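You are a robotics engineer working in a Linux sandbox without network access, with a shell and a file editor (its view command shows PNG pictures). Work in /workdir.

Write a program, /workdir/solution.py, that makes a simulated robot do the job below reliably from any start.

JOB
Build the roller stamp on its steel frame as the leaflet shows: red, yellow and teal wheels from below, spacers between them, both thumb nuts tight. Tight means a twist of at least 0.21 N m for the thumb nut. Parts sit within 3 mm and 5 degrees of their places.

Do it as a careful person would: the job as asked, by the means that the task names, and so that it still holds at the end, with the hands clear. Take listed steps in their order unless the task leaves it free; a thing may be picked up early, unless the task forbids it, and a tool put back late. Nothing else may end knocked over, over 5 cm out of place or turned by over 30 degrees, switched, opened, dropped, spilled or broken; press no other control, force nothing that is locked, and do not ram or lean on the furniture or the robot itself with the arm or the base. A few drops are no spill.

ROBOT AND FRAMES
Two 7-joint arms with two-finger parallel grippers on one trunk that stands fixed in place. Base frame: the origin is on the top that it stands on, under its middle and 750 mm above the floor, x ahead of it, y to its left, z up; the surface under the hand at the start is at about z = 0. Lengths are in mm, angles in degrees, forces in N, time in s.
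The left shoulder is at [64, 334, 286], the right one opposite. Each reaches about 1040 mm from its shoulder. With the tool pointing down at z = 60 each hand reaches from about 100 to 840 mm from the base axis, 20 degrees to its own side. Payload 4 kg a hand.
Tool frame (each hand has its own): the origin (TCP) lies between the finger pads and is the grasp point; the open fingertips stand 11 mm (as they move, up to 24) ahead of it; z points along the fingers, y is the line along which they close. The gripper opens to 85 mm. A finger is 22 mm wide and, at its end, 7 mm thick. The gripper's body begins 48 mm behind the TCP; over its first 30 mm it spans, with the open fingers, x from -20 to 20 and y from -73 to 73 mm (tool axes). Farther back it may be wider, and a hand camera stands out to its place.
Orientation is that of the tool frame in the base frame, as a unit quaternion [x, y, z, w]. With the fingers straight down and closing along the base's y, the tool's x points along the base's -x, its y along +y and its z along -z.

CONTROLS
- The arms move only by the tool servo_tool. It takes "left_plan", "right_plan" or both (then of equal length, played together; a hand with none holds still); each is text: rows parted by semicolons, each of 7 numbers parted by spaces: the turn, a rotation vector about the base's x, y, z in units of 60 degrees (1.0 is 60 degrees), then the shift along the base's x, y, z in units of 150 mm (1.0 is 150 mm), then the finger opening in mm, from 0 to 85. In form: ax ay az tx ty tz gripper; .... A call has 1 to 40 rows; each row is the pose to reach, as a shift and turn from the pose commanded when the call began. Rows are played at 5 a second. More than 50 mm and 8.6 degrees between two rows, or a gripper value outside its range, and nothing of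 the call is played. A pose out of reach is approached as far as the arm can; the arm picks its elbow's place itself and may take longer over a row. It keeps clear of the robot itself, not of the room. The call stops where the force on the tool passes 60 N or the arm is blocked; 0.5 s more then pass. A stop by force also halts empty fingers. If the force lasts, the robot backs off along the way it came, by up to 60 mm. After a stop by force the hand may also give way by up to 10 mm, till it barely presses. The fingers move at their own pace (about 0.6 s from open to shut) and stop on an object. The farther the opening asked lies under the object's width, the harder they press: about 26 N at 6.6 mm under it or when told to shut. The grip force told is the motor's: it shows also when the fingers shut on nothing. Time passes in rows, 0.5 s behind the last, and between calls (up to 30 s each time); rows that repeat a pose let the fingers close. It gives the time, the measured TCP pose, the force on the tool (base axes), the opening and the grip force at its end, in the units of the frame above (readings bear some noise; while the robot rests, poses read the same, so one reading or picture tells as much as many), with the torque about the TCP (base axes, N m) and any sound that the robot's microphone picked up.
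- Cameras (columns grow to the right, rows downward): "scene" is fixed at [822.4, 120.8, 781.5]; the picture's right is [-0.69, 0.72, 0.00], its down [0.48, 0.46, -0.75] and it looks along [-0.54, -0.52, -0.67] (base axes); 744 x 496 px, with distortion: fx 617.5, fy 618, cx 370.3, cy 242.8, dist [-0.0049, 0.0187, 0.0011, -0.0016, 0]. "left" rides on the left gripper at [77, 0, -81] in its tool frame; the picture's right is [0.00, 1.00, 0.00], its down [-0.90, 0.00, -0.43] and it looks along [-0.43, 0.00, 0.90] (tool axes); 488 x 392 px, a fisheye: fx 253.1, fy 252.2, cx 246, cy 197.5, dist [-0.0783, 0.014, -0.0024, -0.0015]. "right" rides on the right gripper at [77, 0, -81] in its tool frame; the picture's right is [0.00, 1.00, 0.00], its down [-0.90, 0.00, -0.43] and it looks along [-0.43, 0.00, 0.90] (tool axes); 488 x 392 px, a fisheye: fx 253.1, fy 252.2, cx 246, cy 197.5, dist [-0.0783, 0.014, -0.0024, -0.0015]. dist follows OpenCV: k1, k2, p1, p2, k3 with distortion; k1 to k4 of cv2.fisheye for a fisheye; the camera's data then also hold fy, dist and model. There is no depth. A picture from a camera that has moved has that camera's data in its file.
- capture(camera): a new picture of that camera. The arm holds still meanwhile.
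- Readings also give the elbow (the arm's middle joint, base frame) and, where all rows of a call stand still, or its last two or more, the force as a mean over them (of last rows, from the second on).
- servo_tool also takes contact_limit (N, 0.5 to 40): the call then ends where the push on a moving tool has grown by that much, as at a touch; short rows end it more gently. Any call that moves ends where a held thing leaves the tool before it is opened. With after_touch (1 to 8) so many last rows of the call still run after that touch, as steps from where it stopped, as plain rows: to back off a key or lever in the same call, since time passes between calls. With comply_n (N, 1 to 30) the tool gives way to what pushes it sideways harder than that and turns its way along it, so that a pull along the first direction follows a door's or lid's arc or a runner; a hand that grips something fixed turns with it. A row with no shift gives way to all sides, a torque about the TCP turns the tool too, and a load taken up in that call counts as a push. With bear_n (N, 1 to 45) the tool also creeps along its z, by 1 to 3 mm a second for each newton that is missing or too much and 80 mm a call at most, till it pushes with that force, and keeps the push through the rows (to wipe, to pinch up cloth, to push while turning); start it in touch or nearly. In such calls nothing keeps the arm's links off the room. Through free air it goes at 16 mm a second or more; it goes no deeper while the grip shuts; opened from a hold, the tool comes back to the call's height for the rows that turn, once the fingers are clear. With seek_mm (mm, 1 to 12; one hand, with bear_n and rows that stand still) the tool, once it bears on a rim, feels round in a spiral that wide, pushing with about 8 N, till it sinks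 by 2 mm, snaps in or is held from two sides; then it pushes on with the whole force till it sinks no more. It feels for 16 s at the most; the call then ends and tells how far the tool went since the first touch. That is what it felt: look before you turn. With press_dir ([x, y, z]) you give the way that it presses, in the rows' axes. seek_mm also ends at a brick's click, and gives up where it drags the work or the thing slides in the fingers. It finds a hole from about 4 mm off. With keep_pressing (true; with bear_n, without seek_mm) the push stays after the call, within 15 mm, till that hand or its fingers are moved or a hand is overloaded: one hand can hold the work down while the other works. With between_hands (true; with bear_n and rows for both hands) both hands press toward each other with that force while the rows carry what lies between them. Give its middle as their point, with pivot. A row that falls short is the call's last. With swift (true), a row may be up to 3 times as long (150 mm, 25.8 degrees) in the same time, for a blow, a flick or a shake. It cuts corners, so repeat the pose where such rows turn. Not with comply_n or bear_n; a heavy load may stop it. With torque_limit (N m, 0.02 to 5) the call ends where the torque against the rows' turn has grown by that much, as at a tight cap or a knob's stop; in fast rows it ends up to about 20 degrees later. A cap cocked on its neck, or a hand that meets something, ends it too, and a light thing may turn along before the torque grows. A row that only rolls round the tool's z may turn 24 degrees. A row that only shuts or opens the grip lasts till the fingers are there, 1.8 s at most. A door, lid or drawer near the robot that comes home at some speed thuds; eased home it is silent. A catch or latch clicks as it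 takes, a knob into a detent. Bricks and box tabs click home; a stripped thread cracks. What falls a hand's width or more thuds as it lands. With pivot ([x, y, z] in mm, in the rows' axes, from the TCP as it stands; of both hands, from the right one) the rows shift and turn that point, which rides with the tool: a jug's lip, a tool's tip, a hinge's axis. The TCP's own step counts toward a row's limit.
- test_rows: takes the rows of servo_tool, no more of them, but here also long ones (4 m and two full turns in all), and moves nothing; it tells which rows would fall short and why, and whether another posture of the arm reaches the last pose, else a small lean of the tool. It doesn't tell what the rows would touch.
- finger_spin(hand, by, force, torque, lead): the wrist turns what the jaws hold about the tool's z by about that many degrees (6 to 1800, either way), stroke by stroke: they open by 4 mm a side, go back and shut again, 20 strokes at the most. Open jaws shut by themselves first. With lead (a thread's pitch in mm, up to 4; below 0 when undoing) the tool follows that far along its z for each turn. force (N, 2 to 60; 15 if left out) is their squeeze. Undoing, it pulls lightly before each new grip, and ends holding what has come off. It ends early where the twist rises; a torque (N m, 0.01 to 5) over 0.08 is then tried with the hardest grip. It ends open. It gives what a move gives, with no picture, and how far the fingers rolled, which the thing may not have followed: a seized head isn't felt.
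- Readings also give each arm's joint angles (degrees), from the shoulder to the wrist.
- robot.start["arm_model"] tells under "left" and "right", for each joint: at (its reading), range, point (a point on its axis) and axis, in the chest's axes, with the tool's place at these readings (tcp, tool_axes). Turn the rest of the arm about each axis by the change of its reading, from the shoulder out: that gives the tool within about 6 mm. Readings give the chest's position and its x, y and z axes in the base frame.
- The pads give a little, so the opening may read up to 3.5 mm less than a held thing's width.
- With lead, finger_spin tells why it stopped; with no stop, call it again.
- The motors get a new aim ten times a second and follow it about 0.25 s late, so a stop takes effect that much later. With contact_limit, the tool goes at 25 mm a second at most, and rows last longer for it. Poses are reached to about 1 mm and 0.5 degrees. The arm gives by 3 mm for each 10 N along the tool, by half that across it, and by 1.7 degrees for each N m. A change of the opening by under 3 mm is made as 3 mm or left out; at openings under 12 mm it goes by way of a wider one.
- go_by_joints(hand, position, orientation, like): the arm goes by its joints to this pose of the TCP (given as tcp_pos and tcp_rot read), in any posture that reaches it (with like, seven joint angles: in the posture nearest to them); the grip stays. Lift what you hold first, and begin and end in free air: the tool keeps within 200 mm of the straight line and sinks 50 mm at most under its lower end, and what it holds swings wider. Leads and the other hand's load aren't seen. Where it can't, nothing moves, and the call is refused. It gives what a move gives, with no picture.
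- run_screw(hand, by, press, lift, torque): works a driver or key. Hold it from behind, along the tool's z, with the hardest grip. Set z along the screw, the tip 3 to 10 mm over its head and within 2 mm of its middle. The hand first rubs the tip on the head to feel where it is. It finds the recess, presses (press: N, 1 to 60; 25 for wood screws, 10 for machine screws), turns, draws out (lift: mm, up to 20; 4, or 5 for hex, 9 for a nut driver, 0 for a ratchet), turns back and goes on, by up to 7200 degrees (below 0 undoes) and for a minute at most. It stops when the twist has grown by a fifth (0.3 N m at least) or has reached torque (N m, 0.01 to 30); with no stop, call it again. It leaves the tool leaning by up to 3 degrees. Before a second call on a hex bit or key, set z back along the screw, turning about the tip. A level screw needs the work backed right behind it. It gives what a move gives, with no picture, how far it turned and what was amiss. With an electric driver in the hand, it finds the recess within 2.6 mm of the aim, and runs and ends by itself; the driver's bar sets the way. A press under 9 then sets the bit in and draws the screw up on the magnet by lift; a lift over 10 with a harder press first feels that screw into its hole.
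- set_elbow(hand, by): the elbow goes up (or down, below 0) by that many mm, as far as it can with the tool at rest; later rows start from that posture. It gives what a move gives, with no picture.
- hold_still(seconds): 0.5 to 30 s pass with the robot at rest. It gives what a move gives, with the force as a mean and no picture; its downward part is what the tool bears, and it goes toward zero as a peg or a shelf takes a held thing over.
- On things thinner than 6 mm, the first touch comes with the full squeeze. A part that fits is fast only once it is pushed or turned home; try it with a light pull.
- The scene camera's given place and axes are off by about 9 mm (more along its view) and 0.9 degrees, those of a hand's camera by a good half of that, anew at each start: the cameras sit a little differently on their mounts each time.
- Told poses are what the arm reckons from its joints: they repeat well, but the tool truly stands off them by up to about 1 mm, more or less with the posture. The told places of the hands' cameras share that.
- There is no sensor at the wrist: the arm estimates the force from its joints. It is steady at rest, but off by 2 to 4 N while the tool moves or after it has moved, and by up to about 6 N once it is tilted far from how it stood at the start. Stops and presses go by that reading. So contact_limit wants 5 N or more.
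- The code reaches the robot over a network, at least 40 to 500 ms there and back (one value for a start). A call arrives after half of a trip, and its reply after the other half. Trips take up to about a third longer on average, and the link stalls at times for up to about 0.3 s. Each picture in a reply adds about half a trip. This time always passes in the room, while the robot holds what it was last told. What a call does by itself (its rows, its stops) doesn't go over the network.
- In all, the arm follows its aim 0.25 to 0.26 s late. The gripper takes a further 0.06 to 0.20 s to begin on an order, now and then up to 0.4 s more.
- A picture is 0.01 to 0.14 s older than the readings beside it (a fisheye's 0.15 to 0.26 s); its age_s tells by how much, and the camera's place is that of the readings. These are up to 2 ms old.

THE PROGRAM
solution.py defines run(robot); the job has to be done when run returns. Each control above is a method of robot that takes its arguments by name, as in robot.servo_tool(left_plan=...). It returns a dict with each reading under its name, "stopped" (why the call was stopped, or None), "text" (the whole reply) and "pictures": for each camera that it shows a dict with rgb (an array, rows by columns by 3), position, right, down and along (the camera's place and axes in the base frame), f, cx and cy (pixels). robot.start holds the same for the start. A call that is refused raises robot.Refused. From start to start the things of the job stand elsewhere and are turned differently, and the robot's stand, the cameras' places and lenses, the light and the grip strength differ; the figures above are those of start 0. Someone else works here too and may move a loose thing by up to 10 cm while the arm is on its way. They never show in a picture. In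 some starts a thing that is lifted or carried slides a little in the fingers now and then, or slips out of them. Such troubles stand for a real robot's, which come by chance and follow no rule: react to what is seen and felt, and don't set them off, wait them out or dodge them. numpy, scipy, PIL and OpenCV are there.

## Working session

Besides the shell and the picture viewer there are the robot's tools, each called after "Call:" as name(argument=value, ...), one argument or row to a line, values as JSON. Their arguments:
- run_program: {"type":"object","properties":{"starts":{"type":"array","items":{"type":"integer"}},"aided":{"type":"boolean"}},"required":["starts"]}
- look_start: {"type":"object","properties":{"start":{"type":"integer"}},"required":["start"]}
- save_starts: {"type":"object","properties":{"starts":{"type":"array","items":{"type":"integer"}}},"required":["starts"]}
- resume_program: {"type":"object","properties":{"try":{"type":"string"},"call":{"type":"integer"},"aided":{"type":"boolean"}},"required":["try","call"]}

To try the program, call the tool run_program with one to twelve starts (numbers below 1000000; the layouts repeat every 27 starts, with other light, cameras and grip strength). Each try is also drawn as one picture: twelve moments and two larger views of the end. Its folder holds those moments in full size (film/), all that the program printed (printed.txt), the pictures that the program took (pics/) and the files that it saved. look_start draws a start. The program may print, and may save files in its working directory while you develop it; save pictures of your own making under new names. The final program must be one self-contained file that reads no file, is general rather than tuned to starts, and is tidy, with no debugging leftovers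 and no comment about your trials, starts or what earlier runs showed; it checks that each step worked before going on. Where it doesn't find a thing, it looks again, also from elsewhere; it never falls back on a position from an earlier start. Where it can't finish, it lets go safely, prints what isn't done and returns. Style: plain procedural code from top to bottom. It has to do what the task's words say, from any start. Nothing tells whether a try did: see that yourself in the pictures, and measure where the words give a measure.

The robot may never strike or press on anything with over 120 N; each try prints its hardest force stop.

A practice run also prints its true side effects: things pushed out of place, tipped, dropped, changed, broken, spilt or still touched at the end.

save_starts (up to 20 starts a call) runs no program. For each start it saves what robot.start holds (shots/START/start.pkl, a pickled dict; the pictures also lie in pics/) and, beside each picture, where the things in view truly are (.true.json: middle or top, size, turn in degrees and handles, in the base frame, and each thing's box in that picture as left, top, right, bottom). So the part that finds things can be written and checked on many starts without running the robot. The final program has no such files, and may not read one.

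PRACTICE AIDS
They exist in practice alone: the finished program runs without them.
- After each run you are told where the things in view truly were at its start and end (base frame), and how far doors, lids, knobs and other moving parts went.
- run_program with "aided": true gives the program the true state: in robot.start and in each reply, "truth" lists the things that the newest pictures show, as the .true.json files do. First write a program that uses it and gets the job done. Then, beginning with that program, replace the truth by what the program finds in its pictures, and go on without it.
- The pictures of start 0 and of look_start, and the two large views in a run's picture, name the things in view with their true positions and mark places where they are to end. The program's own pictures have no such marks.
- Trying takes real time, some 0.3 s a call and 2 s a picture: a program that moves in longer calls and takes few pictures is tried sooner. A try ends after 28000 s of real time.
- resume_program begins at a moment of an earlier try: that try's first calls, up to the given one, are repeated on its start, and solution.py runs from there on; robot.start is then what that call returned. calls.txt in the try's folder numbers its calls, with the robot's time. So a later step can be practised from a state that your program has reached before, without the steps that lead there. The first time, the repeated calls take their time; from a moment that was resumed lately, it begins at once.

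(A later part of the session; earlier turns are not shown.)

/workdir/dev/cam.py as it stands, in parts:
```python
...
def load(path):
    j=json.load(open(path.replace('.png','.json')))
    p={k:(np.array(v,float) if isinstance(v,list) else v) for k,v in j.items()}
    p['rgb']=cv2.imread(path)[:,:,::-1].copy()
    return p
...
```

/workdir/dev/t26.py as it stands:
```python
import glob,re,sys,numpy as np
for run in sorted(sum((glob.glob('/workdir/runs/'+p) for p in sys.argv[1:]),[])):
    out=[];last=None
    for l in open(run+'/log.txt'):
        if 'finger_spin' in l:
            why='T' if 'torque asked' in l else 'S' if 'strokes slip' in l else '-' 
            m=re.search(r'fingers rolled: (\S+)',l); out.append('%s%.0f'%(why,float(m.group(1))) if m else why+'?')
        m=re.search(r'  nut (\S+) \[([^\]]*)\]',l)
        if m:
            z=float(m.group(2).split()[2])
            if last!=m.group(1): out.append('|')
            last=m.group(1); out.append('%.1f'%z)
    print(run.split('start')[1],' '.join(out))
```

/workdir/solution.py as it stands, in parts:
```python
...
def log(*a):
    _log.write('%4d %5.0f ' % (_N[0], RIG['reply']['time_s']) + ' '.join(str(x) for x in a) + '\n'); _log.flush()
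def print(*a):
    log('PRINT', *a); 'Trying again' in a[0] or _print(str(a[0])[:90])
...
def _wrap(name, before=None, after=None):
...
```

Call:
run_program(
  starts=[152,1033,1047,1106,1117,1118,1153,1078,1085,1143,1094,1081],
)

```text
start 152: the program ran to its end; ended at 1029 s after 486 calls; force stops 0; side effects: none; picture: runs/054_start152/film.png
truly, at the start (base frame, mm): roller frame middle [156.0, -363.0, 39.0], turned 88.0 degrees; red pattern wheel middle [252.0, -519.0, 14.0], turned -14.0 degrees; yellow pattern wheel middle [147.0, -628.0, 14.0], turned -54.0 degrees; teal pattern wheel middle [255.0, -619.0, 14.0], turned 11.0 degrees; spacer middle [343.0, -635.0, 13.0], turned -89.0 degrees; spacer middle [342.0, -573.0, 13.0], turned -89.0 degrees; ink roller middle [358.0, -494.0, 35.0], turned 19.0 degrees; roller handle middle [165.0, -162.0, 35.0], turned -90.0 degrees; cheek plate middle [107.0, -132.0, 20.0], turned 90.0 degrees; thumb nut middle [275.0, -172.0, 15.0], turned -90.0 degrees; thumb nut middle [287.0, -85.0, 15.0], turned 167.0 degrees; blue pattern wheel middle [164.0, -521.0, 14.0], turned 11.0 degrees; wheel board middle [254.0, -569.0, 4.0], turned 91.0 degrees; leaflet middle [-110.0, -687.0, 133.0], turned 100.0 degrees
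truly, at the end (base frame, mm): roller frame middle [326.0, -364.0, 39.0], turned 90.0 degrees; red pattern wheel middle [326.0, -418.0, 11.0], turned -119.0 degrees; yellow pattern wheel middle [326.0, -417.0, 32.0], turned 6.0 degrees; teal pattern wheel middle [326.0, -418.0, 53.0], turned -150.0 degrees; ink roller middle [326.0, -377.0, 32.0], turned -176.0 degrees; roller handle middle [327.0, -282.0, 32.0], turned 90.0 degrees; cheek plate middle [326.0, -363.0, 62.0], turned 90.0 degrees; thumb nut middle [327.0, -306.0, 73.0], turned 110.0 degrees; thumb nut middle [326.0, -418.0, 72.0], turned 93.0 degrees; wheel board middle [254.0, -569.0, 4.0], turned 91.0 degrees; blue pattern wheel middle [164.0, -521.0, 14.0], turned 11.0 degrees; green fabric ink bottle middle [92.0, 425.0, 31.0], turned 80.0 degrees; napkin middle [159.0, 188.0, 20.0], its own corners [[187.0, 268.0, 0.0], [286.0, 162.0, 0.0], [122.0, 57.0, 0.0], [19.0, 144.0, 0.0]], 36% lying open; leaflet middle [-110.0, -687.0, 133.0], turned 100.0 degrees
The roller stamp is built and both thumb nuts are tight.

start 1033: the program ran to its end; ended at 1133 s after 535 calls; force stops 0; side effects: none; picture: runs/054_start1033/film.png
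truly, at the start (base frame, mm): roller frame middle [177.0, -355.0, 39.0], turned 109.0 degrees; red pattern wheel middle [220.0, -510.0, 14.0], turned -15.0 degrees; yellow pattern wheel middle [119.0, -622.0, 14.0], turned -162.0 degrees; teal pattern wheel middle [208.0, -605.0, 14.0], turned 159.0 degrees; spacer middle [309.0, -627.0, 13.0], turned -90.0 degrees; spacer middle [308.0, -565.0, 13.0], turned -90.0 degrees; ink roller middle [308.0, -497.0, 35.0], turned -90.0 degrees; roller handle middle [361.0, -200.0, 27.0], turned -97.0 degrees; cheek plate middle [142.0, -90.0, 20.0], turned 84.0 degrees; thumb nut middle [305.0, -137.0, 15.0], turned 4.0 degrees; thumb nut middle [313.0, -67.0, 15.0], turned -96.0 degrees; wheel board middle [220.0, -560.0, 4.0], turned 90.0 degrees; blue pattern wheel middle [132.0, -510.0, 14.0], turned 10.0 degrees; handle board middle [222.0, -98.0, 9.0], turned 84.0 degrees; leaflet middle [-119.0, -580.0, 133.0], turned 87.0 degrees
truly, at the end (base frame, mm): roller frame middle [322.0, -342.0, 39.0], turned 89.0 degrees; red pattern wheel middle [321.0, -396.0, 11.0], turned -61.0 degrees; yellow pattern wheel middle [321.0, -395.0, 32.0], turned -74.0 degrees; teal pattern wheel middle [321.0, -395.0, 53.0], turned -112.0 degrees; roller handle middle [322.0, -260.0, 32.0], turned 90.0 degrees; cheek plate middle [321.0, -341.0, 62.0], turned 89.0 degrees; thumb nut middle [323.0, -284.0, 73.0], turned -95.0 degrees; thumb nut middle [321.0, -396.0, 72.0], turned 150.0 degrees; wheel board middle [220.0, -560.0, 4.0], turned 90.0 degrees; blue pattern wheel middle [132.0, -510.0, 14.0], turned 10.0 degrees; napkin middle [159.0, 188.0, 20.0], its own corners [[187.0, 268.0, 0.0], [286.0, 162.0, 0.0], [122.0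, 57.0, 0.0], [19.0, 144.0, 0.0]], 36% lying open; leaflet middle [-119.0, -580.0, 133.0], turned 87.0 degrees
The roller stamp is built and both thumb nuts are tight.

start 1047: the program ran to its end; ended at 1255 s after 609 calls; force stops 0; side effects: none; picture: runs/054_start1047/film.png
truly, at the start (base frame, mm): roller frame middle [205.0, -375.0, 39.0], turned 108.0 degrees; red pattern wheel middle [178.0, -613.0, 14.0], turned 3.0 degrees; yellow pattern wheel middle [126.0, -735.0, 14.0], turned 78.0 degrees; teal pattern wheel middle [209.0, -708.0, 14.0], turned 28.0 degrees; spacer middle [299.0, -697.0, 13.0], turned -72.0 degrees; spacer middle [282.0, -651.0, 13.0], turned -135.0 degrees; ink roller middle [258.0, -574.0, 35.0], turned -72.0 degrees; roller handle middle [319.0, -243.0, 14.0], turned -176.0 degrees; cheek plate middle [139.0, -113.0, 20.0], turned 97.0 degrees; thumb nut middle [311.0, -132.0, 15.0], turned -83.0 degrees; thumb nut middle [285.0, -55.0, 15.0], turned -25.0 degrees; leaflet middle [-141.0, -609.0, 133.0], turned 86.0 degrees; blue pattern wheel middle [95.0, -640.0, 14.0], turned 28.0 degrees; wheel board middle [194.0, -660.0, 4.0], turned 108.0 degrees; handle board middle [219.0, -103.0, 9.0], turned 97.0 degrees
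truly, at the end (base frame, mm): roller frame middle [320.0, -344.0, 39.0], turned 88.0 degrees; red pattern wheel middle [318.0, -398.0, 11.0], turned -28.0 degrees; yellow pattern wheel middle [319.0, -398.0, 32.0], turned 16.0 degrees; teal pattern wheel middle [318.0, -398.0, 53.0], turned 88.0 degrees; ink roller middle [320.0, -357.0, 32.0], turned 66.0 degrees; roller handle middle [322.0, -263.0, 32.0], turned 90.0 degrees; cheek plate middle [321.0, -344.0, 62.0], turned 88.0 degrees; thumb nut middle [322.0, -286.0, 73.0], turned -75.0 degrees; thumb nut middle [318.0, -398.0, 72.0], turned -21.0 degrees; wheel board middle [194.0, -660.0, 4.0], turned 108.0 degrees; blue pattern wheel middle [95.0, -640.0, 14.0], turned 28.0 degrees; napkin middle [159.0, 188.0, 20.0], its own corners [[187.0, 268.0, 0.0], [286.0, 162.0, 0.0], [122.0, 57.0, 0.0], [19.0, 144.0, 0.0]], 36% lying open; leaflet middle [-141.0, -609.0, 133.0], turned 86.0 degrees
The roller stamp is built and both thumb nuts are tight.

start 1106: the program ran to its end; ended at 1266 s after 543 calls; force stops 0; side effects: none; picture: runs/054_start1106/film.png
truly, at the start (base frame, mm): roller frame middle [163.0, -354.0, 39.0], turned 91.0 degrees; red pattern wheel middle [253.0, -554.0, 14.0], turned 154.0 degrees; yellow pattern wheel middle [160.0, -648.0, 14.0], turned 67.0 degrees; teal pattern wheel middle [247.0, -637.0, 14.0], turned 17.0 degrees; spacer middle [337.0, -645.0, 13.0], turned -83.0 degrees; spacer middle [330.0, -584.0, 13.0], turned -83.0 degrees; ink roller middle [322.0, -516.0, 35.0], turned -83.0 degrees; roller handle middle [245.0, -104.0, 35.0], turned 98.0 degrees; cheek plate middle [161.0, -115.0, 20.0], turned 98.0 degrees; thumb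 nut middle [339.0, -121.0, 15.0], turned 15.0 degrees; thumb nut middle [333.0, -39.0, 15.0], turned 2.0 degrees; wheel board middle [242.0, -588.0, 4.0], turned 97.0 degrees; blue pattern wheel middle [149.0, -548.0, 14.0], turned 17.0 degrees; handle board middle [240.0, -104.0, 9.0], turned 98.0 degrees
truly, at the end (base frame, mm): roller frame middle [318.0, -349.0, 39.0], turned 87.0 degrees; red pattern wheel middle [315.0, -403.0, 11.0], turned -177.0 degrees; yellow pattern wheel middle [315.0, -403.0, 32.0], turned 169.0 degrees; teal pattern wheel middle [315.0, -403.0, 53.0], turned 87.0 degrees; ink roller middle [317.0, -363.0, 32.0], turned 28.0 degrees; roller handle middle [322.0, -267.0, 32.0], turned 88.0 degrees; cheek plate middle [318.0, -349.0, 62.0], turned 87.0 degrees; thumb nut middle [321.0, -291.0, 73.0], turned 63.0 degrees; thumb nut middle [316.0, -403.0, 72.0], turned -157.0 degrees; ink dauber middle [367.0, 430.0, 26.0], turned -90.0 degrees; square printing block middle [300.0, 425.0, 23.0], turned -86.0 degrees; violet fabric ink bottle middle [230.0, 428.0, 31.0], turned 80.0 degrees; wheel board middle [242.0, -588.0, 4.0], turned 97.0 degrees; blue pattern wheel middle [149.0, -548.0, 14.0], turned 17.0 degrees; round printing block middle [160.0, 430.0, 23.0], turned -90.0 degrees; green fabric ink bottle middle [92.0, 425.0, 31.0], turned 80.0 degrees
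The roller stamp is built and both thumb nuts are tight.

start 1117: the program ran to its end; ended at 1068 s after 493 calls; force stops 0; side effects: none; picture: runs/054_start1117/film.png
truly, at the start (base frame, mm): roller frame middle [216.0, -358.0, 39.0], turned 79.0 degrees; red pattern wheel middle [292.0, -513.0, 14.0], turned -48.0 degrees; yellow pattern wheel middle [190.0, -620.0, 14.0], turned 62.0 degrees; teal pattern wheel middle [278.0, -617.0, 14.0], turned 12.0 degrees; spacer middle [367.0, -631.0, 13.0], turned -88.0 degrees; spacer middle [364.0, -569.0, 13.0], turned -88.0 degrees; ink roller middle [361.0, -501.0, 35.0], turned -88.0 degrees; roller handle middle [235.0, -174.0, 35.0], turned 91.0 degrees; cheek plate middle [174.0, -120.0, 20.0], turned 90.0 degrees; thumb nut middle [361.0, -172.0, 15.0], turned -115.0 degrees; thumb nut middle [349.0, -95.0, 15.0], turned -162.0 degrees; leaflet middle [-66.0, -680.0, 133.0], turned 108.0 degrees; blue pattern wheel middle [186.0, -520.0, 14.0], turned 12.0 degrees; wheel board middle [276.0, -567.0, 4.0], turned 92.0 degrees; handle board middle [254.0, -121.0, 9.0], turned 90.0 degrees
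truly, at the end (base frame, mm): roller frame middle [322.0, -362.0, 39.0], turned 89.0 degrees; red pattern wheel middle [321.0, -417.0, 11.0], turned 41.0 degrees; yellow pattern wheel middle [320.0, -416.0, 32.0], turned 148.0 degrees; teal pattern wheel middle [320.0, -416.0, 53.0], turned -109.0 degrees; ink roller middle [321.0, -376.0, 32.0], turned 120.0 degrees; roller handle middle [324.0, -281.0, 32.0], turned 89.0 degrees; cheek plate middle [322.0, -362.0, 62.0], turned 88.0 degrees; thumb nut middle [323.0, -304.0, 73.0], turned 143.0 degrees; thumb nut middle [320.0, -416.0, 72.0], turned -139.0 degrees; ink dauber middle [367.0, 430.0, 26.0], turned -90.0 degrees; square printing block middle [300.0, 425.0, 23.0], turned -86.0 degrees; violet fabric ink bottle middle [230.0, 428.0, 31.0], turned 80.0 degrees; wheel board middle [276.0, -567.0, 4.0], turned 92.0 degrees; blue pattern wheel middle [186.0, -520.0, 14.0], turned 12.0 degrees; round printing block middle [160.0, 430.0, 23.0], turned -90.0 degrees; leaflet middle [-66.0, -680.0, 133.0], turned 108.0 degrees
The roller stamp is built and both thumb nuts are tight.

start 1118: the program ran to its end; ended at 1089 s after 537 calls; force stops 0; side effects: none; picture: runs/054_start1118/film.png
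truly, at the start (base frame, mm): roller frame middle [187.0, -309.0, 39.0], turned 62.0 degrees; red pattern wheel middle [261.0, -575.0, 14.0], turned -42.0 degrees; yellow pattern wheel middle [137.0, -623.0, 14.0], turned 33.0 degrees; teal pattern wheel middle [215.0, -664.0, 14.0], turned -17.0 degrees; spacer middle [265.0, -730.0, 13.0], turned 170.0 degrees; spacer middle [314.0, -665.0, 13.0], turned -117.0 degrees; ink roller middle [345.0, -605.0, 35.0], turned -117.0 degrees; roller handle middle [304.0, -226.0, 26.0], turned -70.0 degrees; cheek plate middle [182.0, -91.0, 20.0], turned 97.0 degrees; thumb nut middle [353.0, -111.0, 15.0], turned -83.0 degrees; thumb nut middle [344.0, -32.0, 15.0], turned -83.0 degrees; leaflet middle [-136.0, -687.0, 133.0], turned 90.0 degrees; blue pattern wheel middle [183.0, -535.0, 14.0], turned -17.0 degrees; wheel board middle [238.0, -619.0, 4.0], turned 63.0 degrees; handle board middle [261.0, -81.0, 9.0], turned 97.0 degrees
truly, at the end (base frame, mm): roller frame middle [325.0, -345.0, 39.0], turned 90.0 degrees; red pattern wheel middle [324.0, -399.0, 11.0], turned 78.0 degrees; yellow pattern wheel middle [324.0, -399.0, 32.0], turned 17.0 degrees; teal pattern wheel middle [324.0, -400.0, 53.0], turned 132.0 degrees; roller handle middle [324.0, -264.0, 32.0], turned 91.0 degrees; cheek plate middle [325.0, -345.0, 62.0], turned 90.0 degrees; thumb nut middle [324.0, -287.0, 73.0], turned -93.0 degrees; thumb nut middle [325.0, -399.0, 72.0], turned -92.0 degrees; wheel board middle [238.0, -619.0, 4.0], turned 63.0 degrees; blue pattern wheel middle [183.0, -535.0, 14.0], turned -17.0 degrees; napkin middle [159.0, 188.0, 20.0], its own corners [[187.0, 268.0, 0.0], [286.0, 162.0, 0.0], [122.0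, 57.0, 0.0], [19.0, 144.0, 0.0]], 36% lying open; leaflet middle [-136.0, -687.0, 133.0], turned 90.0 degrees
The roller stamp is built and both thumb nuts are tight.

start 1153: the program ran to its end; ended at 1108 s after 510 calls; force stops 0; side effects: none; picture: runs/054_start1153/film.png
truly, at the start (base frame, mm): roller frame middle [220.0, -349.0, 39.0], turned 96.0 degrees; red pattern wheel middle [242.0, -577.0, 14.0], turned -9.0 degrees; yellow pattern wheel middle [112.0, -654.0, 14.0], turned 45.0 degrees; teal pattern wheel middle [197.0, -677.0, 14.0], turned -5.0 degrees; spacer middle [263.0, -719.0, 13.0], turned 25.0 degrees; spacer middle [294.0, -656.0, 13.0], turned -105.0 degrees; ink roller middle [311.0, -590.0, 35.0], turned -105.0 degrees; roller handle middle [218.0, -66.0, 35.0], turned 80.0 degrees; cheek plate middle [145.0, -89.0, 20.0], turned 80.0 degrees; thumb nut middle [303.0, -158.0, 15.0], turned -100.0 degrees; thumb nut middle [317.0, -80.0, 15.0], turned -100.0 degrees; wheel board middle [210.0, -628.0, 4.0], turned 75.0 degrees; blue pattern wheel middle [137.0, -558.0, 14.0], turned -5.0 degrees; leaflet middle [-106.0, -665.0, 133.0], turned 94.0 degrees; handle board middle [223.0, -104.0, 9.0], turned 80.0 degrees
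truly, at the end (base frame, mm): roller frame middle [325.0, -348.0, 39.0], turned 89.0 degrees; red pattern wheel middle [324.0, -402.0, 11.0], turned -99.0 degrees; yellow pattern wheel middle [323.0, -402.0, 32.0], turned 164.0 degrees; teal pattern wheel middle [323.0, -402.0, 53.0], turned 97.0 degrees; ink roller middle [324.0, -361.0, 32.0], turned 104.0 degrees; roller handle middle [326.0, -266.0, 32.0], turned 89.0 degrees; cheek plate middle [324.0, -348.0, 62.0], turned 89.0 degrees; thumb nut middle [326.0, -290.0, 73.0], turned -35.0 degrees; thumb nut middle [324.0, -402.0, 72.0], turned -94.0 degrees; square printing block middle [300.0, 425.0, 23.0], turned -86.0 degrees; wheel board middle [211.0, -631.0, 4.0], turned 74.0 degrees; violet fabric ink bottle middle [230.0, 428.0, 31.0], turned 80.0 degrees; blue pattern wheel middle [140.0, -559.0, 14.0], turned -6.0 degrees; round printing block middle [160.0, 430.0, 23.0], turned -90.0 degrees; green fabric ink bottle middle [92.0, 425.0, 31.0], turned 80.0 degrees; napkin middle [159.0, 188.0, 20.0], its own corners [[187.0, 268.0, 0.0], [286.0, 162.0, 0.0], [122.0, 57.0, 0.0], [19.0, 144.0, 0.0]], 36% lying open
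The roller stamp is built and both thumb nuts are tight.

start 1078: the program ran to its end; ended at 1186 s after 526 calls; force stops 0; side effects: none; picture: runs/054_start1078/film.png
truly, at the start (base frame, mm): roller frame middle [181.0, -320.0, 39.0], turned 57.0 degrees; red pattern wheel middle [216.0, -555.0, 14.0], turned 2.0 degrees; yellow pattern wheel middle [161.0, -677.0, 14.0], turned 77.0 degrees; teal pattern wheel middle [245.0, -651.0, 14.0], turned 27.0 degrees; spacer middle [334.0, -642.0, 13.0], turned -73.0 degrees; spacer middle [313.0, -604.0, 13.0], turned 64.0 degrees; ink roller middle [296.0, -518.0, 35.0], turned -73.0 degrees; roller handle middle [295.0, -217.0, 35.0], turned -71.0 degrees; cheek plate middle [180.0, -114.0, 20.0], turned 96.0 degrees; thumb nut middle [351.0, -137.0, 15.0], turned -84.0 degrees; thumb nut middle [343.0, -57.0, 15.0], turned -84.0 degrees; wheel board middle [230.0, -603.0, 4.0], turned 107.0 degrees; blue pattern wheel middle [131.0, -581.0, 14.0], turned 27.0 degrees; handle board middle [260.0, -106.0, 9.0], turned 96.0 degrees
truly, at the end (base frame, mm): roller frame middle [325.0, -342.0, 39.0], turned 89.0 degrees; red pattern wheel middle [325.0, -396.0, 11.0], turned -61.0 degrees; yellow pattern wheel middle [324.0, -395.0, 32.0], turned -59.0 degrees; teal pattern wheel middle [324.0, -395.0, 53.0], turned 57.0 degrees; roller handle middle [326.0, -262.0, 32.0], turned 90.0 degrees; cheek plate middle [326.0, -343.0, 62.0], turned 89.0 degrees; thumb nut middle [326.0, -284.0, 73.0], turned 159.0 degrees; thumb nut middle [324.0, -396.0, 72.0], turned -71.0 degrees; square printing block middle [300.0, 425.0, 23.0], turned -86.0 degrees; violet fabric ink bottle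 middle [230.0, 428.0, 31.0], turned 80.0 degrees; wheel board middle [230.0, -603.0, 4.0], turned 107.0 degrees; blue pattern wheel middle [131.0, -581.0, 14.0], turned 27.0 degrees; round printing block middle [160.0, 430.0, 23.0], turned -90.0 degrees; green fabric ink bottle middle [92.0, 425.0, 31.0], turned 80.0 degrees; napkin middle [159.0, 188.0, 20.0], its own corners [[187.0, 268.0, 0.0], [286.0, 162.0, 0.0], [122.0, 57.0, 0.0], [19.0, 144.0, 0.0]], 36% lying open; leaflet middle [-124.0, -637.0, 133.0], turned 103.0 degrees
The roller stamp is built and both thumb nuts are tight.

start 1085: the program ran to its end; ended at 1210 s after 542 calls; force stops 0; side effects: none; picture: runs/054_start1085/film.png
truly, at the start (base frame, mm): roller frame middle [180.0, -341.0, 39.0], turned 59.0 degrees; red pattern wheel middle [258.0, -515.0, 14.0], turned 157.0 degrees; yellow pattern wheel middle [156.0, -602.0, 14.0], turned 57.0 degrees; teal pattern wheel middle [244.0, -606.0, 14.0], turned 7.0 degrees; spacer middle [331.0, -629.0, 13.0], turned -93.0 degrees; spacer middle [347.0, -573.0, 13.0], turned -157.0 degrees; ink roller middle [342.0, -524.0, 35.0], turned 170.0 degrees; roller handle middle [337.0, -209.0, 27.0], turned -1.0 degrees; cheek plate middle [185.0, -77.0, 20.0], turned 92.0 degrees; thumb nut middle [354.0, -112.0, 15.0], turned -88.0 degrees; thumb nut middle [362.0, -25.0, 15.0], turned -84.0 degrees; leaflet middle [-70.0, -671.0, 133.0], turned 83.0 degrees; wheel board middle [246.0, -556.0, 4.0], turned 87.0 degrees; blue pattern wheel middle [161.0, -502.0, 14.0], turned 7.0 degrees; handle board middle [265.0, -75.0, 9.0], turned 92.0 degrees
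truly, at the end (base frame, mm): roller frame middle [324.0, -344.0, 39.0], turned 88.0 degrees; red pattern wheel middle [322.0, -398.0, 11.0], turned -86.0 degrees; yellow pattern wheel middle [322.0, -398.0, 32.0], turned 87.0 degrees; teal pattern wheel middle [322.0, -398.0, 53.0], turned 67.0 degrees; ink roller middle [323.0, -358.0, 32.0], turned 20.0 degrees; roller handle middle [326.0, -262.0, 32.0], turned 88.0 degrees; cheek plate middle [324.0, -344.0, 62.0], turned 88.0 degrees; thumb nut middle [326.0, -286.0, 73.0], turned -86.0 degrees; thumb nut middle [322.0, -398.0, 72.0], turned -108.0 degrees; wheel board middle [246.0, -556.0, 4.0], turned 87.0 degrees; blue pattern wheel middle [161.0, -502.0, 14.0], turned 7.0 degrees; leaflet middle [-70.0, -671.0, 133.0], turned 83.0 degrees; napkin middle [159.0, 188.0, 20.0], its own corners [[187.0, 268.0, 0.0], [286.0, 162.0, 0.0], [122.0, 57.0, 0.0], [19.0, 144.0, 0.0]], 36% lying open
The roller stamp is built and both thumb nuts are tight.

start 1143: the program ran to its end; ended at 1144 s after 509 calls; force stops 0; side effects: none; picture: runs/054_start1143/film.png
truly, at the start (base frame, mm): roller frame middle [179.0, -354.0, 39.0], turned 107.0 degrees; red pattern wheel middle [255.0, -575.0, 14.0], turned -38.0 degrees; yellow pattern wheel middle [134.0, -632.0, 14.0], turned 37.0 degrees; teal pattern wheel middle [215.0, -667.0, 14.0], turned -13.0 degrees; spacer middle [289.0, -718.0, 13.0], turned -113.0 degrees; spacer middle [313.0, -661.0, 13.0], turned -113.0 degrees; ink roller middle [340.0, -598.0, 35.0], turned -113.0 degrees; roller handle middle [261.0, -155.0, 35.0], turned -87.0 degrees; cheek plate middle [182.0, -88.0, 20.0], turned 79.0 degrees; thumb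 nut middle [339.0, -160.0, 15.0], turned -101.0 degrees; thumb nut middle [368.0, -94.0, 15.0], turned -19.0 degrees; leaflet middle [-68.0, -624.0, 133.0], turned 88.0 degrees; blue pattern wheel middle [174.0, -540.0, 14.0], turned -13.0 degrees; wheel board middle [235.0, -621.0, 4.0], turned 67.0 degrees; handle board middle [260.0, -103.0, 9.0], turned 79.0 degrees
truly, at the end (base frame, mm): roller frame middle [327.0, -353.0, 39.0], turned 80.0 degrees; red pattern wheel middle [317.0, -406.0, 11.0], turned -138.0 degrees; yellow pattern wheel middle [317.0, -406.0, 32.0], turned -34.0 degrees; teal pattern wheel middle [317.0, -406.0, 53.0], turned 81.0 degrees; ink roller middle [324.0, -366.0, 32.0], turned 57.0 degrees; roller handle middle [341.0, -273.0, 32.0], turned 80.0 degrees; cheek plate middle [326.0, -353.0, 62.0], turned 80.0 degrees; thumb nut middle [337.0, -296.0, 73.0], turned 154.0 degrees; thumb nut middle [317.0, -406.0, 72.0], turned -146.0 degrees; wheel board middle [235.0, -621.0, 4.0], turned 67.0 degrees; blue pattern wheel middle [174.0, -540.0, 14.0], turned -13.0 degrees; leaflet middle [-68.0, -624.0, 133.0], turned 88.0 degrees; napkin middle [159.0, 188.0, 20.0], its own corners [[187.0, 268.0, 0.0], [286.0, 162.0, 0.0], [122.0, 57.0, 0.0], [19.0, 144.0, 0.0]], 36% lying open
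The roller stamp is built and both thumb nuts are tight.

start 1094: the program ran to its end; ended at 1154 s after 512 calls; force stops 0; side effects: none; picture: runs/054_start1094/film.png
truly, at the start (base frame, mm): roller frame middle [229.0, -320.0, 39.0], turned -33.0 degrees; red pattern wheel middle [229.0, -539.0, 14.0], turned -24.0 degrees; yellow pattern wheel middle [126.0, -623.0, 14.0], turned 51.0 degrees; teal pattern wheel middle [213.0, -637.0, 14.0], turned 1.0 degrees; spacer middle [297.0, -669.0, 13.0], turned -99.0 degrees; spacer middle [307.0, -608.0, 13.0], turned -99.0 degrees; ink roller middle [318.0, -541.0, 35.0], turned -99.0 degrees; roller handle middle [210.0, -159.0, 35.0], turned 57.0 degrees; cheek plate middle [119.0, -78.0, 20.0], turned 91.0 degrees; thumb nut middle [288.0, -115.0, 15.0], turned -89.0 degrees; thumb nut middle [287.0, -35.0, 15.0], turned -89.0 degrees; wheel board middle [221.0, -588.0, 4.0], turned 81.0 degrees; blue pattern wheel middle [142.0, -524.0, 14.0], turned 1.0 degrees; leaflet middle [-121.0, -673.0, 133.0], turned 80.0 degrees
truly, at the end (base frame, mm): roller frame middle [319.0, -338.0, 39.0], turned 84.0 degrees; red pattern wheel middle [314.0, -392.0, 11.0], turned 1.0 degrees; yellow pattern wheel middle [314.0, -392.0, 32.0], turned 151.0 degrees; teal pattern wheel middle [314.0, -392.0, 53.0], turned 54.0 degrees; roller handle middle [326.0, -258.0, 32.0], turned 85.0 degrees; cheek plate middle [319.0, -339.0, 62.0], turned 85.0 degrees; thumb nut middle [325.0, -281.0, 73.0], turned 120.0 degrees; thumb nut middle [314.0, -392.0, 72.0], turned -103.0 degrees; ink dauber middle [367.0, 430.0, 26.0], turned -90.0 degrees; square printing block middle [300.0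, 425.0, 23.0], turned -86.0 degrees; violet fabric ink bottle middle [230.0, 428.0, 31.0], turned 80.0 degrees; wheel board middle [221.0, -588.0, 4.0], turned 81.0 degrees; round printing block middle [160.0, 430.0, 23.0], turned -90.0 degrees; blue pattern wheel middle [142.0, -524.0, 14.0], turned 1.0 degrees; green fabric ink bottle middle [92.0, 425.0, 31.0], turned 80.0 degrees; napkin middle [159.0, 188.0, 20.0], its own corners [[187.0, 268.0, 0.0], [286.0, 162.0, 0.0], [122.0, 57.0, 0.0], [19.0, 144.0, 0.0]], 36% lying open
The roller stamp is built and both thumb nuts are tight.

start 1081: the program ran to its end; ended at 1138 s after 524 calls; force stops 0; side effects: none; picture: runs/054_start1081/film.png
truly, at the start (base frame, mm): roller frame middle [207.0, -381.0, 39.0], turned 96.0 degrees; red pattern wheel middle [222.0, -547.0, 14.0], turned -8.0 degrees; yellow pattern wheel middle [108.0, -639.0, 14.0], turned 47.0 degrees; teal pattern wheel middle [194.0, -659.0, 14.0], turned -3.0 degrees; spacer middle [260.0, -704.0, 13.0], turned -42.0 degrees; spacer middle [290.0, -635.0, 13.0], turned -103.0 degrees; ink roller middle [305.0, -569.0, 35.0], turned -103.0 degrees; roller handle middle [187.0, -134.0, 35.0], turned -97.0 degrees; cheek plate middle [121.0, -86.0, 20.0], turned 87.0 degrees; thumb nut middle [289.0, -119.0, 15.0], turned -105.0 degrees; thumb nut middle [290.0, -54.0, 15.0], turned -93.0 degrees; leaflet middle [-87.0, -656.0, 133.0], turned 85.0 degrees; wheel board middle [205.0, -610.0, 4.0], turned 77.0 degrees; blue pattern wheel middle [130.0, -542.0, 14.0], turned -3.0 degrees; handle board middle [201.0, -90.0, 9.0], turned 87.0 degrees
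truly, at the end (base frame, mm): roller frame middle [324.0, -344.0, 39.0], turned 90.0 degrees; red pattern wheel middle [324.0, -398.0, 11.0], turned 83.0 degrees; yellow pattern wheel middle [325.0, -398.0, 32.0], turned 32.0 degrees; teal pattern wheel middle [324.0, -398.0, 53.0], turned 58.0 degrees; roller handle middle [324.0, -263.0, 32.0], turned 91.0 degrees; cheek plate middle [325.0, -344.0, 62.0], turned 90.0 degrees; thumb nut middle [325.0, -286.0, 73.0], turned -168.0 degrees; thumb nut middle [324.0, -398.0, 72.0], turned 153.0 degrees; wheel board middle [205.0, -610.0, 4.0], turned 77.0 degrees; blue pattern wheel middle [130.0, -542.0, 14.0], turned -3.0 degrees; leaflet middle [-87.0, -656.0, 133.0], turned 85.0 degrees; napkin middle [159.0, 188.0, 20.0], its own corners [[187.0, 268.0, 0.0], [286.0, 162.0, 0.0], [122.0, 57.0, 0.0], [19.0, 144.0, 0.0]], 36% lying open
The roller stamp is built and both thumb nuts are tight.
```

```bash
cd /workdir; dev/ev $(cd runs; ls -d 054_start*); python3 dev/t26.py '054*' '045*' | tail -30
```

```text
1033 | 23:SURVEY []; 41:put handleR; 67:put frameL; real 1400 cpu 80
1047 | 23:SURVEY []; 44:put handleR(frameL); 96:SURVEY []; 116:put frameL; 328:put handleL; 331:slid handleL 1.3/3.8/11°; 346:replan handleR; 379:!the left arm fell short of its aim(handleL); real 1481 cpu 103
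1078 | 23:SURVEY []; 41:put handleR; 69:put frameL; 145:NOTICED; 145:replan yellowR; real 1447 cpu 82
1081 | 23:SURVEY []; 45:put frameL; 317:!the thumb nut unseen(nutR); real 1398 cpu 77
1085 | 23:SURVEY []; 41:put handleL; 65:put frameL; real 1463 cpu 86
1094 | 23:SURVEY []; 36:put frameL; 38:slid frameL 6.3/1.6/6°; real 1456 cpu 77
1106 | 23:SURVEY []; 40:put frameR(handleR); real 1568 cpu 85
1117 | 23:SURVEY []; 39:put frameL; real 1392 cpu 86
1118 | 23:SURVEY []; 42:put handleL; 68:put frameL; 124:!the fingers missed the spacer(spacerR); real 1410 cpu 85
1143 | 23:SURVEY []; 42:put frameL; real 1382 cpu 75
1153 | 23:SURVEY []; 41:put frameL; real 1403 cpu 77
152 | 23:SURVEY []; 40:put frameR; real 1364 cpu 81
138 | 80.0 -1030 77.0 -1030 73.5 T186 72.4 | 80.2 -1030 77.1 -1030 73.7 T211 72.6 | 72.6 T2 72.7 | 72.5 T2 72.6
142 | 79.7 -1030 75.9 -1030 72.2 T185 72.6 | 79.8 -1030 75.7 -1030 72.2 T210 72.6 | 72.4 T2 72.4 | 72.1 T8 72.1
143 | 79.8 -1030 76.3 -1030 72.5 T211 73.0 | 79.7 -1030 76.4 -1030 72.0 T236 72.4 | 71.8 T32 71.8 | 72.3 T22 72.3
144 | 80.3 -1030 77.1 -1030 73.6 T193 71.7 | 80.1 -1030 76.5 -1030 73.1 T219 73.0 | 72.2 T12 72.3 | 72.6 T22 72.5
145 | 79.8 -1030 75.6 -1030 72.6 T147 72.4 | 80.0 -1030 76.4 -1030 72.7 T244 72.7 | 72.3 T22 72.0 | 72.6 T1 72.6
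146 | 80.3 -1030 77.5 -1030 73.2 T186 71.4 | 80.0 -1030 76.6 -1030 73.1 T230 72.8 | 72.2 T12 72.2 | 72.9 T2 72.8
147 | 80.0 -1030 75.8 -1030 72.3 T161 72.5 | 80.2 -1030 76.6 -1030 73.3 T219 73.2 | 72.1 T1 71.8 | 73.1 T30 72.9
148 | 79.9 -1030 76.2 -1030 73.0 T185 72.7 | 79.9 -1030 76.5 -1030 72.5 T205 72.6 | 72.5 T11 72.5 | 72.3 T22 72.4
149 | 80.8 -1030 77.5 -1030 73.6 T161 72.6 | 80.5 -1030 77.1 -1030 74.3 T219 73.7 | 73.3 T38 73.3 | 73.6 T1 73.5
150 | 79.9 -1030 76.7 -1030 73.5 T186 72.0 | 80.3 -1030 77.4 -1030 73.6 T229 73.5 | 72.5 T12 71.7 | 73.4 T1 73.3
151 | 80.1 -1030 76.4 -1030 73.4 T161 71.5 | 79.9 -1030 76.6 -1030 72.8 T211 72.5 | 71.8 T32 72.1 | 72.4 T1 72.2
152 
1033 | 80.1 -1030 77.3 -1030 72.8 T161 71.6 | 80.0 -1030 76.6 -1030 73.4 T211 72.3 | 72.1 T1 72.5 | 72.2 T36 72.0
1047 | 79.8 -1030 75.5 -1030 73.9 T186 73.3 | 80.2 -1030 75.8 -1030 72.5 T220 72.5 | 72.9 T11 72.9 | 72.3 T21 72.4
1078 | 79.7 -1030 76.3 -1030 73.6 T161 72.0 | 79.8 -1030 75.5 -1030 72.4 T204 72.6 | 71.9 T1 72.3 | 72.1 T2 72.1
1081 | 80.3 -1030 76.6 -1030 73.1 T186 72.3 | 79.3 -1030 75.5 -1030 72.5 T166 72.1 | 72.4 T12 72.2 | 71.5 T33 71.5
1085 | 80.1 -1030 76.3 -1030 73.6 T211 72.3 | 80.2 -1030 76.7 -1030 73.2 T204 73.0 | 73.2 T22 73.3 | 72.7 T22 72.6
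1094 | 80.3 -1030 76.6 -1030 73.3 T167 71.8 | 80.2 -1030 77.0 -1030 73.4 T348 73.0 | 72.7 T238 72.5 | 73.1 T348 73.0
1106 | 80.2 -1030 77.5 -1030 73.7 T186 72.4 | 80.3 -1030 77.3 -1030 73.8 T204 73.1 | 72.7 T11 72.7 | 73.0 -400 73.3 -400 73.3 T31 72.9
1117 | 79.9 -1030 76.2 -1030 72.6 T185 72.6 | 80.1 -1030 76.6 -1030 73.3 T229 72.7 | 72.6 T11 72.6 | 72.6 T2 72.6
1118 | 79.8 -1030 76.1 -1030 72.5 T161 72.4 | 79.4 -1030 75.5 -1030 72.1 T229 72.0 | 72.5 T22 72.5 | 71.3 T1 71.4
1143 | 80.2 -1030 76.8 -1030 73.6 T161 72.0 | 80.4 -1030 77.0 -1030 73.5 T206 72.4 | 73.2 T2 73.2 | 72.3 T12 72.5
1153 | 80.3 -1030 77.7 -1030 73.9 T186 72.4 | 80.5 -1030 77.5 -1030 73.6 T245 73.2 | 72.9 T11 72.9 | 73.2 T2 73.1
152 | 79.9 -1030 76.7 -1030 73.0 T161 72.7 | 80.4 -1030 76.3 -1030 73.5 T230 72.9 | 72.8 T2 73.0 | 72.8 T1 72.6
```

```bash
cd /workdir; grep finger_spin runs/054_start1094/log.txt | cut -c1-12,100-520; echo; grep finger_spin runs/054_start1106/log.txt | cut -c1-12,100-520 | tail -5; echo; dev/lg 054_start1153 0 400 200 | grep -E "touch|stopped|TAKE" | head -30; echo;  dev/lg 054_start1047 24 120 170 | grep -v "firm\|grip True"
```

```text
 401   607  283.8, 95.6] F [1.9, -0.4, -1.6] w 43.2 Q [47, 22, 48, 137, -31, 32, -142]  fingers rolled: 1030.0 | strokes: 6
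 414   695  283.3, 93.5] F [-0.2, -0.8, 0.5] w 42.5 Q [52, 24, 54, 137, -37, 33, -137]  fingers rolled: 1030.0 | strokes: 6
 429   785  83.4, 92.7] F [-0.1, -1.0, 0.0] w 42.8 Q [22, 19, 15, 136, -10, 27, 9] the twist at the wrist rose to the torque asked for fingers rolled: 167.0 | strokes: 3
 442   820  394.9, 96.4] F [0.8, -0.9, -0.7] w 44.8 Q [34, 26, 63, 138, -42, 36, -130]  fingers rolled: 1030.0 | strokes: 6
 457   911  395.0, 92.3] F [2.1, -1.9, -1.1] w 44.8 Q [31, 27, 60, 138, -43, 36, -128]  fingers rolled: 1030.0 | strokes: 6
 472  1002  94.2, 92.6] F [2.0, -1.6, -0.9] w 45.2 Q [-5, 18, 10, 136, -7, 26, 32] the twist at the wrist rose to the torque asked for fingers rolled: 348.0 | strokes: 4
 487  1053  82.5, 91.9] F [2.1, -1.1, -0.6] w 43.2 Q [30, 19, 25, 136, -18, 27, -29] the twist at the wrist rose to the torque asked for fingers rolled: 238.0 | strokes: 3
 503  1096  92.0, 92.6] F [2.0, -2.8, 0.7] w 45.2 Q [0, 18, 17, 138, -13, 26, 36] the twist at the wrist rose to the torque asked for fingers rolled: 348.0 | strokes: 5

 477  1042  03.8, 93.5] F [-0.9, -2.6, -1.1] w 42.4 Q [7, 20, 28, 136, -19, 28, -8] the twist at the wrist rose to the torque asked for fingers rolled: 204.0 | strokes: 3
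 493  1082  91.5, 92.0] F [0.6, -1.9, 0.2] w 43.2 Q [-2, 19, -12, 136, 9, 25, 112] the twist at the wrist rose to the torque asked for fingers rolled: 11.0 | strokes: 2
 506  1108  04.0, 93.5] F [0.5, -1.2, -1.1] w 44.8 Q [19, 22, 46, 137, -33, 32, -75]  fingers rolled: 400.0 | strokes: 6
 520  1174  03.6, 93.5] F [1.6, -1.2, -0.9] w 45.2 Q [18, 21, 43, 137, -28, 30, -61]  fingers rolled: 400.0 | strokes: 4
 533  1229  03.6, 92.9] F [2.8, 0.0, -1.0] w 45.2 Q [-28, 19, -14, 136, 10, 27, 139] the twist at the wrist rose to the torque asked for fingers rolled: 31.0 | strokes: 2

 23 44 TAKE frame left cost 0.74 grip 0.60 w 8 pick [-76. 628. 83. -3. 47. 189.] place [-66. 664. 83. -7. 55. 207.] at [325. -350. 0.]
 49 98 TAKE red wheel right cost 0.82 grip 0.00 w 52 pick [-54. 307. 53. 0. 15. 291.] place [-16. 276. 50. 0. 10. 59.] at [326. -404. 11.]
 83 150 TAKE spacer right cost 0.05 grip 0.00 w 24 pick [-54. 402. 57. -0. 28. 275.] place [-16. 277. 66. -0. 14. 74.] at [326. -405. 21.]
 113 198 . right {'cl': 12} [325.8, -406.0, 89.5] F [-0.2, -0.8, 0.7] w 22.6 touch 3
 119 207 TAKE yellow wheel right cost 0.00 grip 0.00 w 52 pick [-81. 329. 53. 0. 18. 129.] place [-16. 277. 71. -0. 16. 74.] at [326. -405. 32.]
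 147 249 . right {'cl': 12} [325.8, -404.1, 87.8] F [-1.2, -0.4, 0.4] w 50.0 touch 2
 153 258 TAKE spacer right cost 0.05 grip 0.00 w 24 pick [-62. 439. 57. -0. 32. 297.] place [-16. 276. 87. 0. 19. 89.] at [326. -404. 42.]
 184 306 TAKE teal wheel right cost 0.00 grip 0.00 w 52 pick [-68. 373. 53. 0. 24. 142.] place [-15. 276. 92. 0. 20. 90.] at [326. -404. 53.]
 212 344 . right {'cl': 12} [324.1, -403.0, 87.5] F [-0.5, 1.3, 0.2] w 51.4 touch 3
 218 353 TAKE ink roller right cost 0.00 grip 0.00 w 28 pick [-46. 362. 88. 0. 29. 254.] place [-7. 268. 85. 0. 18. 83.] at [326. -363. 31.]
 252 401 TAKE handle left cost 0.44 grip 0.00 w 28 pick [-70. 449. 89. 0. 38. 210.] place [-67. 679. 86. -0. 72. 204.] at [326. -307. 32.]
 278 439 . left {'cl': 12} [325.1, -294.4, 122.8] F [-0.4, -0.9, 0.3] w 28.1 touch 4
 284 449 TAKE cheek plate right cost 0.99 grip 0.40 w 48 pick [71. 274. 55. -0. 11. 172.] place [0. 265. 97. 0. 21. 91.] at [325. -348. 63.]
 314 493 TAKE thumb nut right cost 0.00 grip 0.00 w 29 pick [35. 298. 57. 0. 15. 290.] place [8. 269. 122. 0. 27. 114.] at [326. -291. 80.]
 345 533 TAKE thumb nut right cost 0.00 grip 0.00 w 29 pick [44. 359. 57. -0. 23. 284.] place [-15. 276. 122. 0. 28. 105.] at [326. -404. 80.]

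 25 65 . go_by_joints left {'position': [400.0, 400.0, 250.0], 'orientation': [0.9961946980917455, -0.08715574274765814, -6.0999332417281e-17, -5.336750069161484e-18], 'l
 27 70 . go_by_joints right {'position': [250.0, -730.0, 260.0], 'orientation': [0.766044443118978, -0.6427876096865394, -4.690669376351366e-17, -3.9359389436709925e-17],
 32 79 follow True 1 handle [359. -240.9 14. ] yaw -176.6 tilt 90.0 q 0.73 m 0.67 n 150 
 37 86 follow True 1 handle [358.3 -240.9 14. ] yaw -176.3 tilt 90.0 q 0.74 m 0.69 n 140 
 44 95 took True 54.3 [0.9 0.3 -0.2]
 44 95 PUT right [222. -64. 22.] -90
 52 108 follow True 2 handle [221.5 -63.7 22. ] yaw -90.3 tilt 90.0 q 0.63 m 0.54 n 260 
 52 108 SITE [325. -343. 0.] 90
 52 108 TAKE frame left cost 1.43 grip 0.60 w 8 pick [-75. 657. 83. -8. 54. 211.] place [-63. 686. 83. -14. 66. 241.] at [325. -343. 0.]
 60 126 follow True 1 frame [207. -374.2 -0. ] yaw 108.3 q 0.88 m 0.74 n 279 
 65 131 follow True 1 frame [206.4 -374.4 -0. ] yaw 108.1 q 0.86 m 0.73 n 269 
 72 138 . left {} [211.4, -382.6, 150.6] F [0.3, -0.5, -0.2] w 0.0 stopped in row 5 (left hand): the held thing left the tool; the commanded pose is now the 
 72 140 PRINT Trying again: a part slipped out of the fingers
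 73 141 AROUND [211. -383. 151.]
 96 183 SURVEY missing [] [0.66, 0.59] [[2.8, -0.5, 5.9, -0.1, 0.5, -0.2], [0.1, 4.1, -3.8, -0.8, -0.3, 0.0]] [[1.17, 1.04, 1.0], [1.03, 1.0, 1.02]]
 96 183 slow survey 9
 96 183 missing []
 96 183 slow look_around 9
 96 183 SITE [325. -343. 0.] 90
 96 183 TAKE frame left cost 1.52 grip 0.60 w 8 pick [-79. 660. 83. 2. 53. 173.] place [-66. 658. 83. -7. 54. 207.] at [325. -343. 0.]
 98 194 . go_by_joints right {'position': [250.0, -730.0, 260.0], 'orientation': [0.766044443118978, -0.6427876096865394, -4.690669376351366e-17, -3.9359389436709925e-17]
 104 206 follow True 1 frame [210. -384.1 -0. ] yaw 107.1 q 0.69 m 0.57 n 382 
 109 211 follow True 1 frame [209.6 -384.1 -0. ] yaw 107.1 q 0.72 m 0.60 n 361 
 116 220 took True 8.1 [0.3 -1. 1. ]
 116 220 PUT left [325. -343. 0.] 90
```

```bash
cd /workdir; python3 - <<'E'
import glob,pickle
for f in sorted(glob.glob('runs/0[0-3]*/state_4*.pkl'))[::-1]:
    s=pickle.load(open(f,'rb'))
    if 'truth' in s['reply']:
        print(f,[t for t in s['reply']['truth'] if 'nut' in t['name']][:1]); break
E
dev/mk; cat >> solution.py <<'E'
def _nuts(r, s, v):
    ts = [t for t in _TRUTH.get('now', []) if 'thumb nut' in t['name']]
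    log('  TRUE', [(np.round(t['centre'], 2).tolist(), t.get('yaw')) for t in ts], [t.get('yaw') for t in _TRUTH.get('now', []) if 'cheek' in t['name']])
_wrap('see_nut', after=_nuts)
E
grep -n "force=24" solution.py
```

```text
runs/039_start95/state_498.pkl [{'name': 'thumb nut', 'centre': [294.0, -247.0, 14.0], 'size': [30.0, 30.0, 14.0], 'yaw': -52.0, 'tilt': 90, 'foot_top_z': [-6.0, 33.0]}]
1810:        stopped = control('finger_spin', hand='right', by=by, force=24, lead=PITCH, torque=twists[0]) or ''
```

Call:
run_program(
  starts=[1094,1106],
  aided=true,
)

```text
start 1094: the program ran to its end; ended at 1111 s after 502 calls; force stops 0; side effects: none; picture: runs/055_start1094/film.png
truly, at the start (base frame, mm): roller frame middle [229.0, -320.0, 39.0], turned -33.0 degrees; red pattern wheel middle [229.0, -539.0, 14.0], turned -24.0 degrees; yellow pattern wheel middle [126.0, -623.0, 14.0], turned 51.0 degrees; teal pattern wheel middle [213.0, -637.0, 14.0], turned 1.0 degrees; spacer middle [297.0, -669.0, 13.0], turned -99.0 degrees; spacer middle [307.0, -608.0, 13.0], turned -99.0 degrees; ink roller middle [318.0, -541.0, 35.0], turned -99.0 degrees; roller handle middle [210.0, -159.0, 35.0], turned 57.0 degrees; cheek plate middle [119.0, -78.0, 20.0], turned 91.0 degrees; thumb nut middle [288.0, -115.0, 15.0], turned -89.0 degrees; thumb nut middle [287.0, -35.0, 15.0], turned -89.0 degrees; wheel board middle [221.0, -588.0, 4.0], turned 81.0 degrees; blue pattern wheel middle [142.0, -524.0, 14.0], turned 1.0 degrees; leaflet middle [-121.0, -673.0, 133.0], turned 80.0 degrees
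truly, at the end (base frame, mm): roller frame middle [322.0, -343.0, 39.0], turned 85.0 degrees; red pattern wheel middle [318.0, -397.0, 11.0], turned 1.0 degrees; yellow pattern wheel middle [318.0, -397.0, 32.0], turned 15.0 degrees; teal pattern wheel middle [318.0, -397.0, 53.0], turned -34.0 degrees; roller handle middle [330.0, -262.0, 32.0], turned 85.0 degrees; cheek plate middle [323.0, -343.0, 62.0], turned 85.0 degrees; thumb nut middle [328.0, -285.0, 73.0], turned -139.0 degrees; thumb nut middle [317.0, -397.0, 72.0], turned -144.0 degrees; ink dauber middle [367.0, 430.0, 26.0], turned -90.0 degrees; square printing block middle [300.0, 425.0, 23.0], turned -86.0 degrees; violet fabric ink bottle middle [230.0, 428.0, 31.0], turned 80.0 degrees; wheel board middle [221.0, -588.0, 4.0], turned 81.0 degrees; round printing block middle [160.0, 430.0, 23.0], turned -90.0 degrees; blue pattern wheel middle [142.0, -524.0, 14.0], turned 1.0 degrees; green fabric ink bottle middle [92.0, 425.0, 31.0], turned 80.0 degrees; napkin middle [159.0, 188.0, 20.0], its own corners [[187.0, 268.0, 0.0], [286.0, 162.0, 0.0], [122.0, 57.0, 0.0], [19.0, 144.0, 0.0]], 36% lying open
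The roller stamp is built and both thumb nuts are tight.

start 1106: the program ran to its end; ended at 1136 s after 519 calls; force stops 0; side effects: none; picture: runs/055_start1106/film.png
truly, at the start (base frame, mm): roller frame middle [163.0, -354.0, 39.0], turned 91.0 degrees; red pattern wheel middle [253.0, -554.0, 14.0], turned 154.0 degrees; yellow pattern wheel middle [160.0, -648.0, 14.0], turned 67.0 degrees; teal pattern wheel middle [247.0, -637.0, 14.0], turned 17.0 degrees; spacer middle [337.0, -645.0, 13.0], turned -83.0 degrees; spacer middle [330.0, -584.0, 13.0], turned -83.0 degrees; ink roller middle [322.0, -516.0, 35.0], turned -83.0 degrees; roller handle middle [245.0, -104.0, 35.0], turned 98.0 degrees; cheek plate middle [161.0, -115.0, 20.0], turned 98.0 degrees; thumb nut middle [339.0, -121.0, 15.0], turned 15.0 degrees; thumb nut middle [333.0, -39.0, 15.0], turned 2.0 degrees; wheel board middle [242.0, -588.0, 4.0], turned 97.0 degrees; blue pattern wheel middle [149.0, -548.0, 14.0], turned 17.0 degrees; handle board middle [240.0, -104.0, 9.0], turned 98.0 degrees
truly, at the end (base frame, mm): roller frame middle [323.0, -347.0, 39.0], turned 90.0 degrees; red pattern wheel middle [322.0, -401.0, 11.0], turned -130.0 degrees; yellow pattern wheel middle [322.0, -401.0, 32.0], turned 141.0 degrees; teal pattern wheel middle [322.0, -401.0, 53.0], turned -135.0 degrees; ink roller middle [322.0, -361.0, 32.0], turned 36.0 degrees; roller handle middle [323.0, -267.0, 32.0], turned 90.0 degrees; cheek plate middle [323.0, -348.0, 62.0], turned 89.0 degrees; thumb nut middle [323.0, -289.0, 73.0], turned 38.0 degrees; thumb nut middle [322.0, -401.0, 72.0], turned 1.0 degrees; ink dauber middle [367.0, 430.0, 26.0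], turned -90.0 degrees; square printing block middle [300.0, 425.0, 23.0], turned -86.0 degrees; violet fabric ink bottle middle [230.0, 428.0, 31.0], turned 80.0 degrees; wheel board middle [242.0, -588.0, 4.0], turned 97.0 degrees; blue pattern wheel middle [149.0, -548.0, 14.0], turned 17.0 degrees; round printing block middle [160.0, 430.0, 23.0], turned -90.0 degrees; green fabric ink bottle middle [92.0, 425.0, 31.0], turned 80.0 degrees
The roller stamp is built and both thumb nuts are tight.
```

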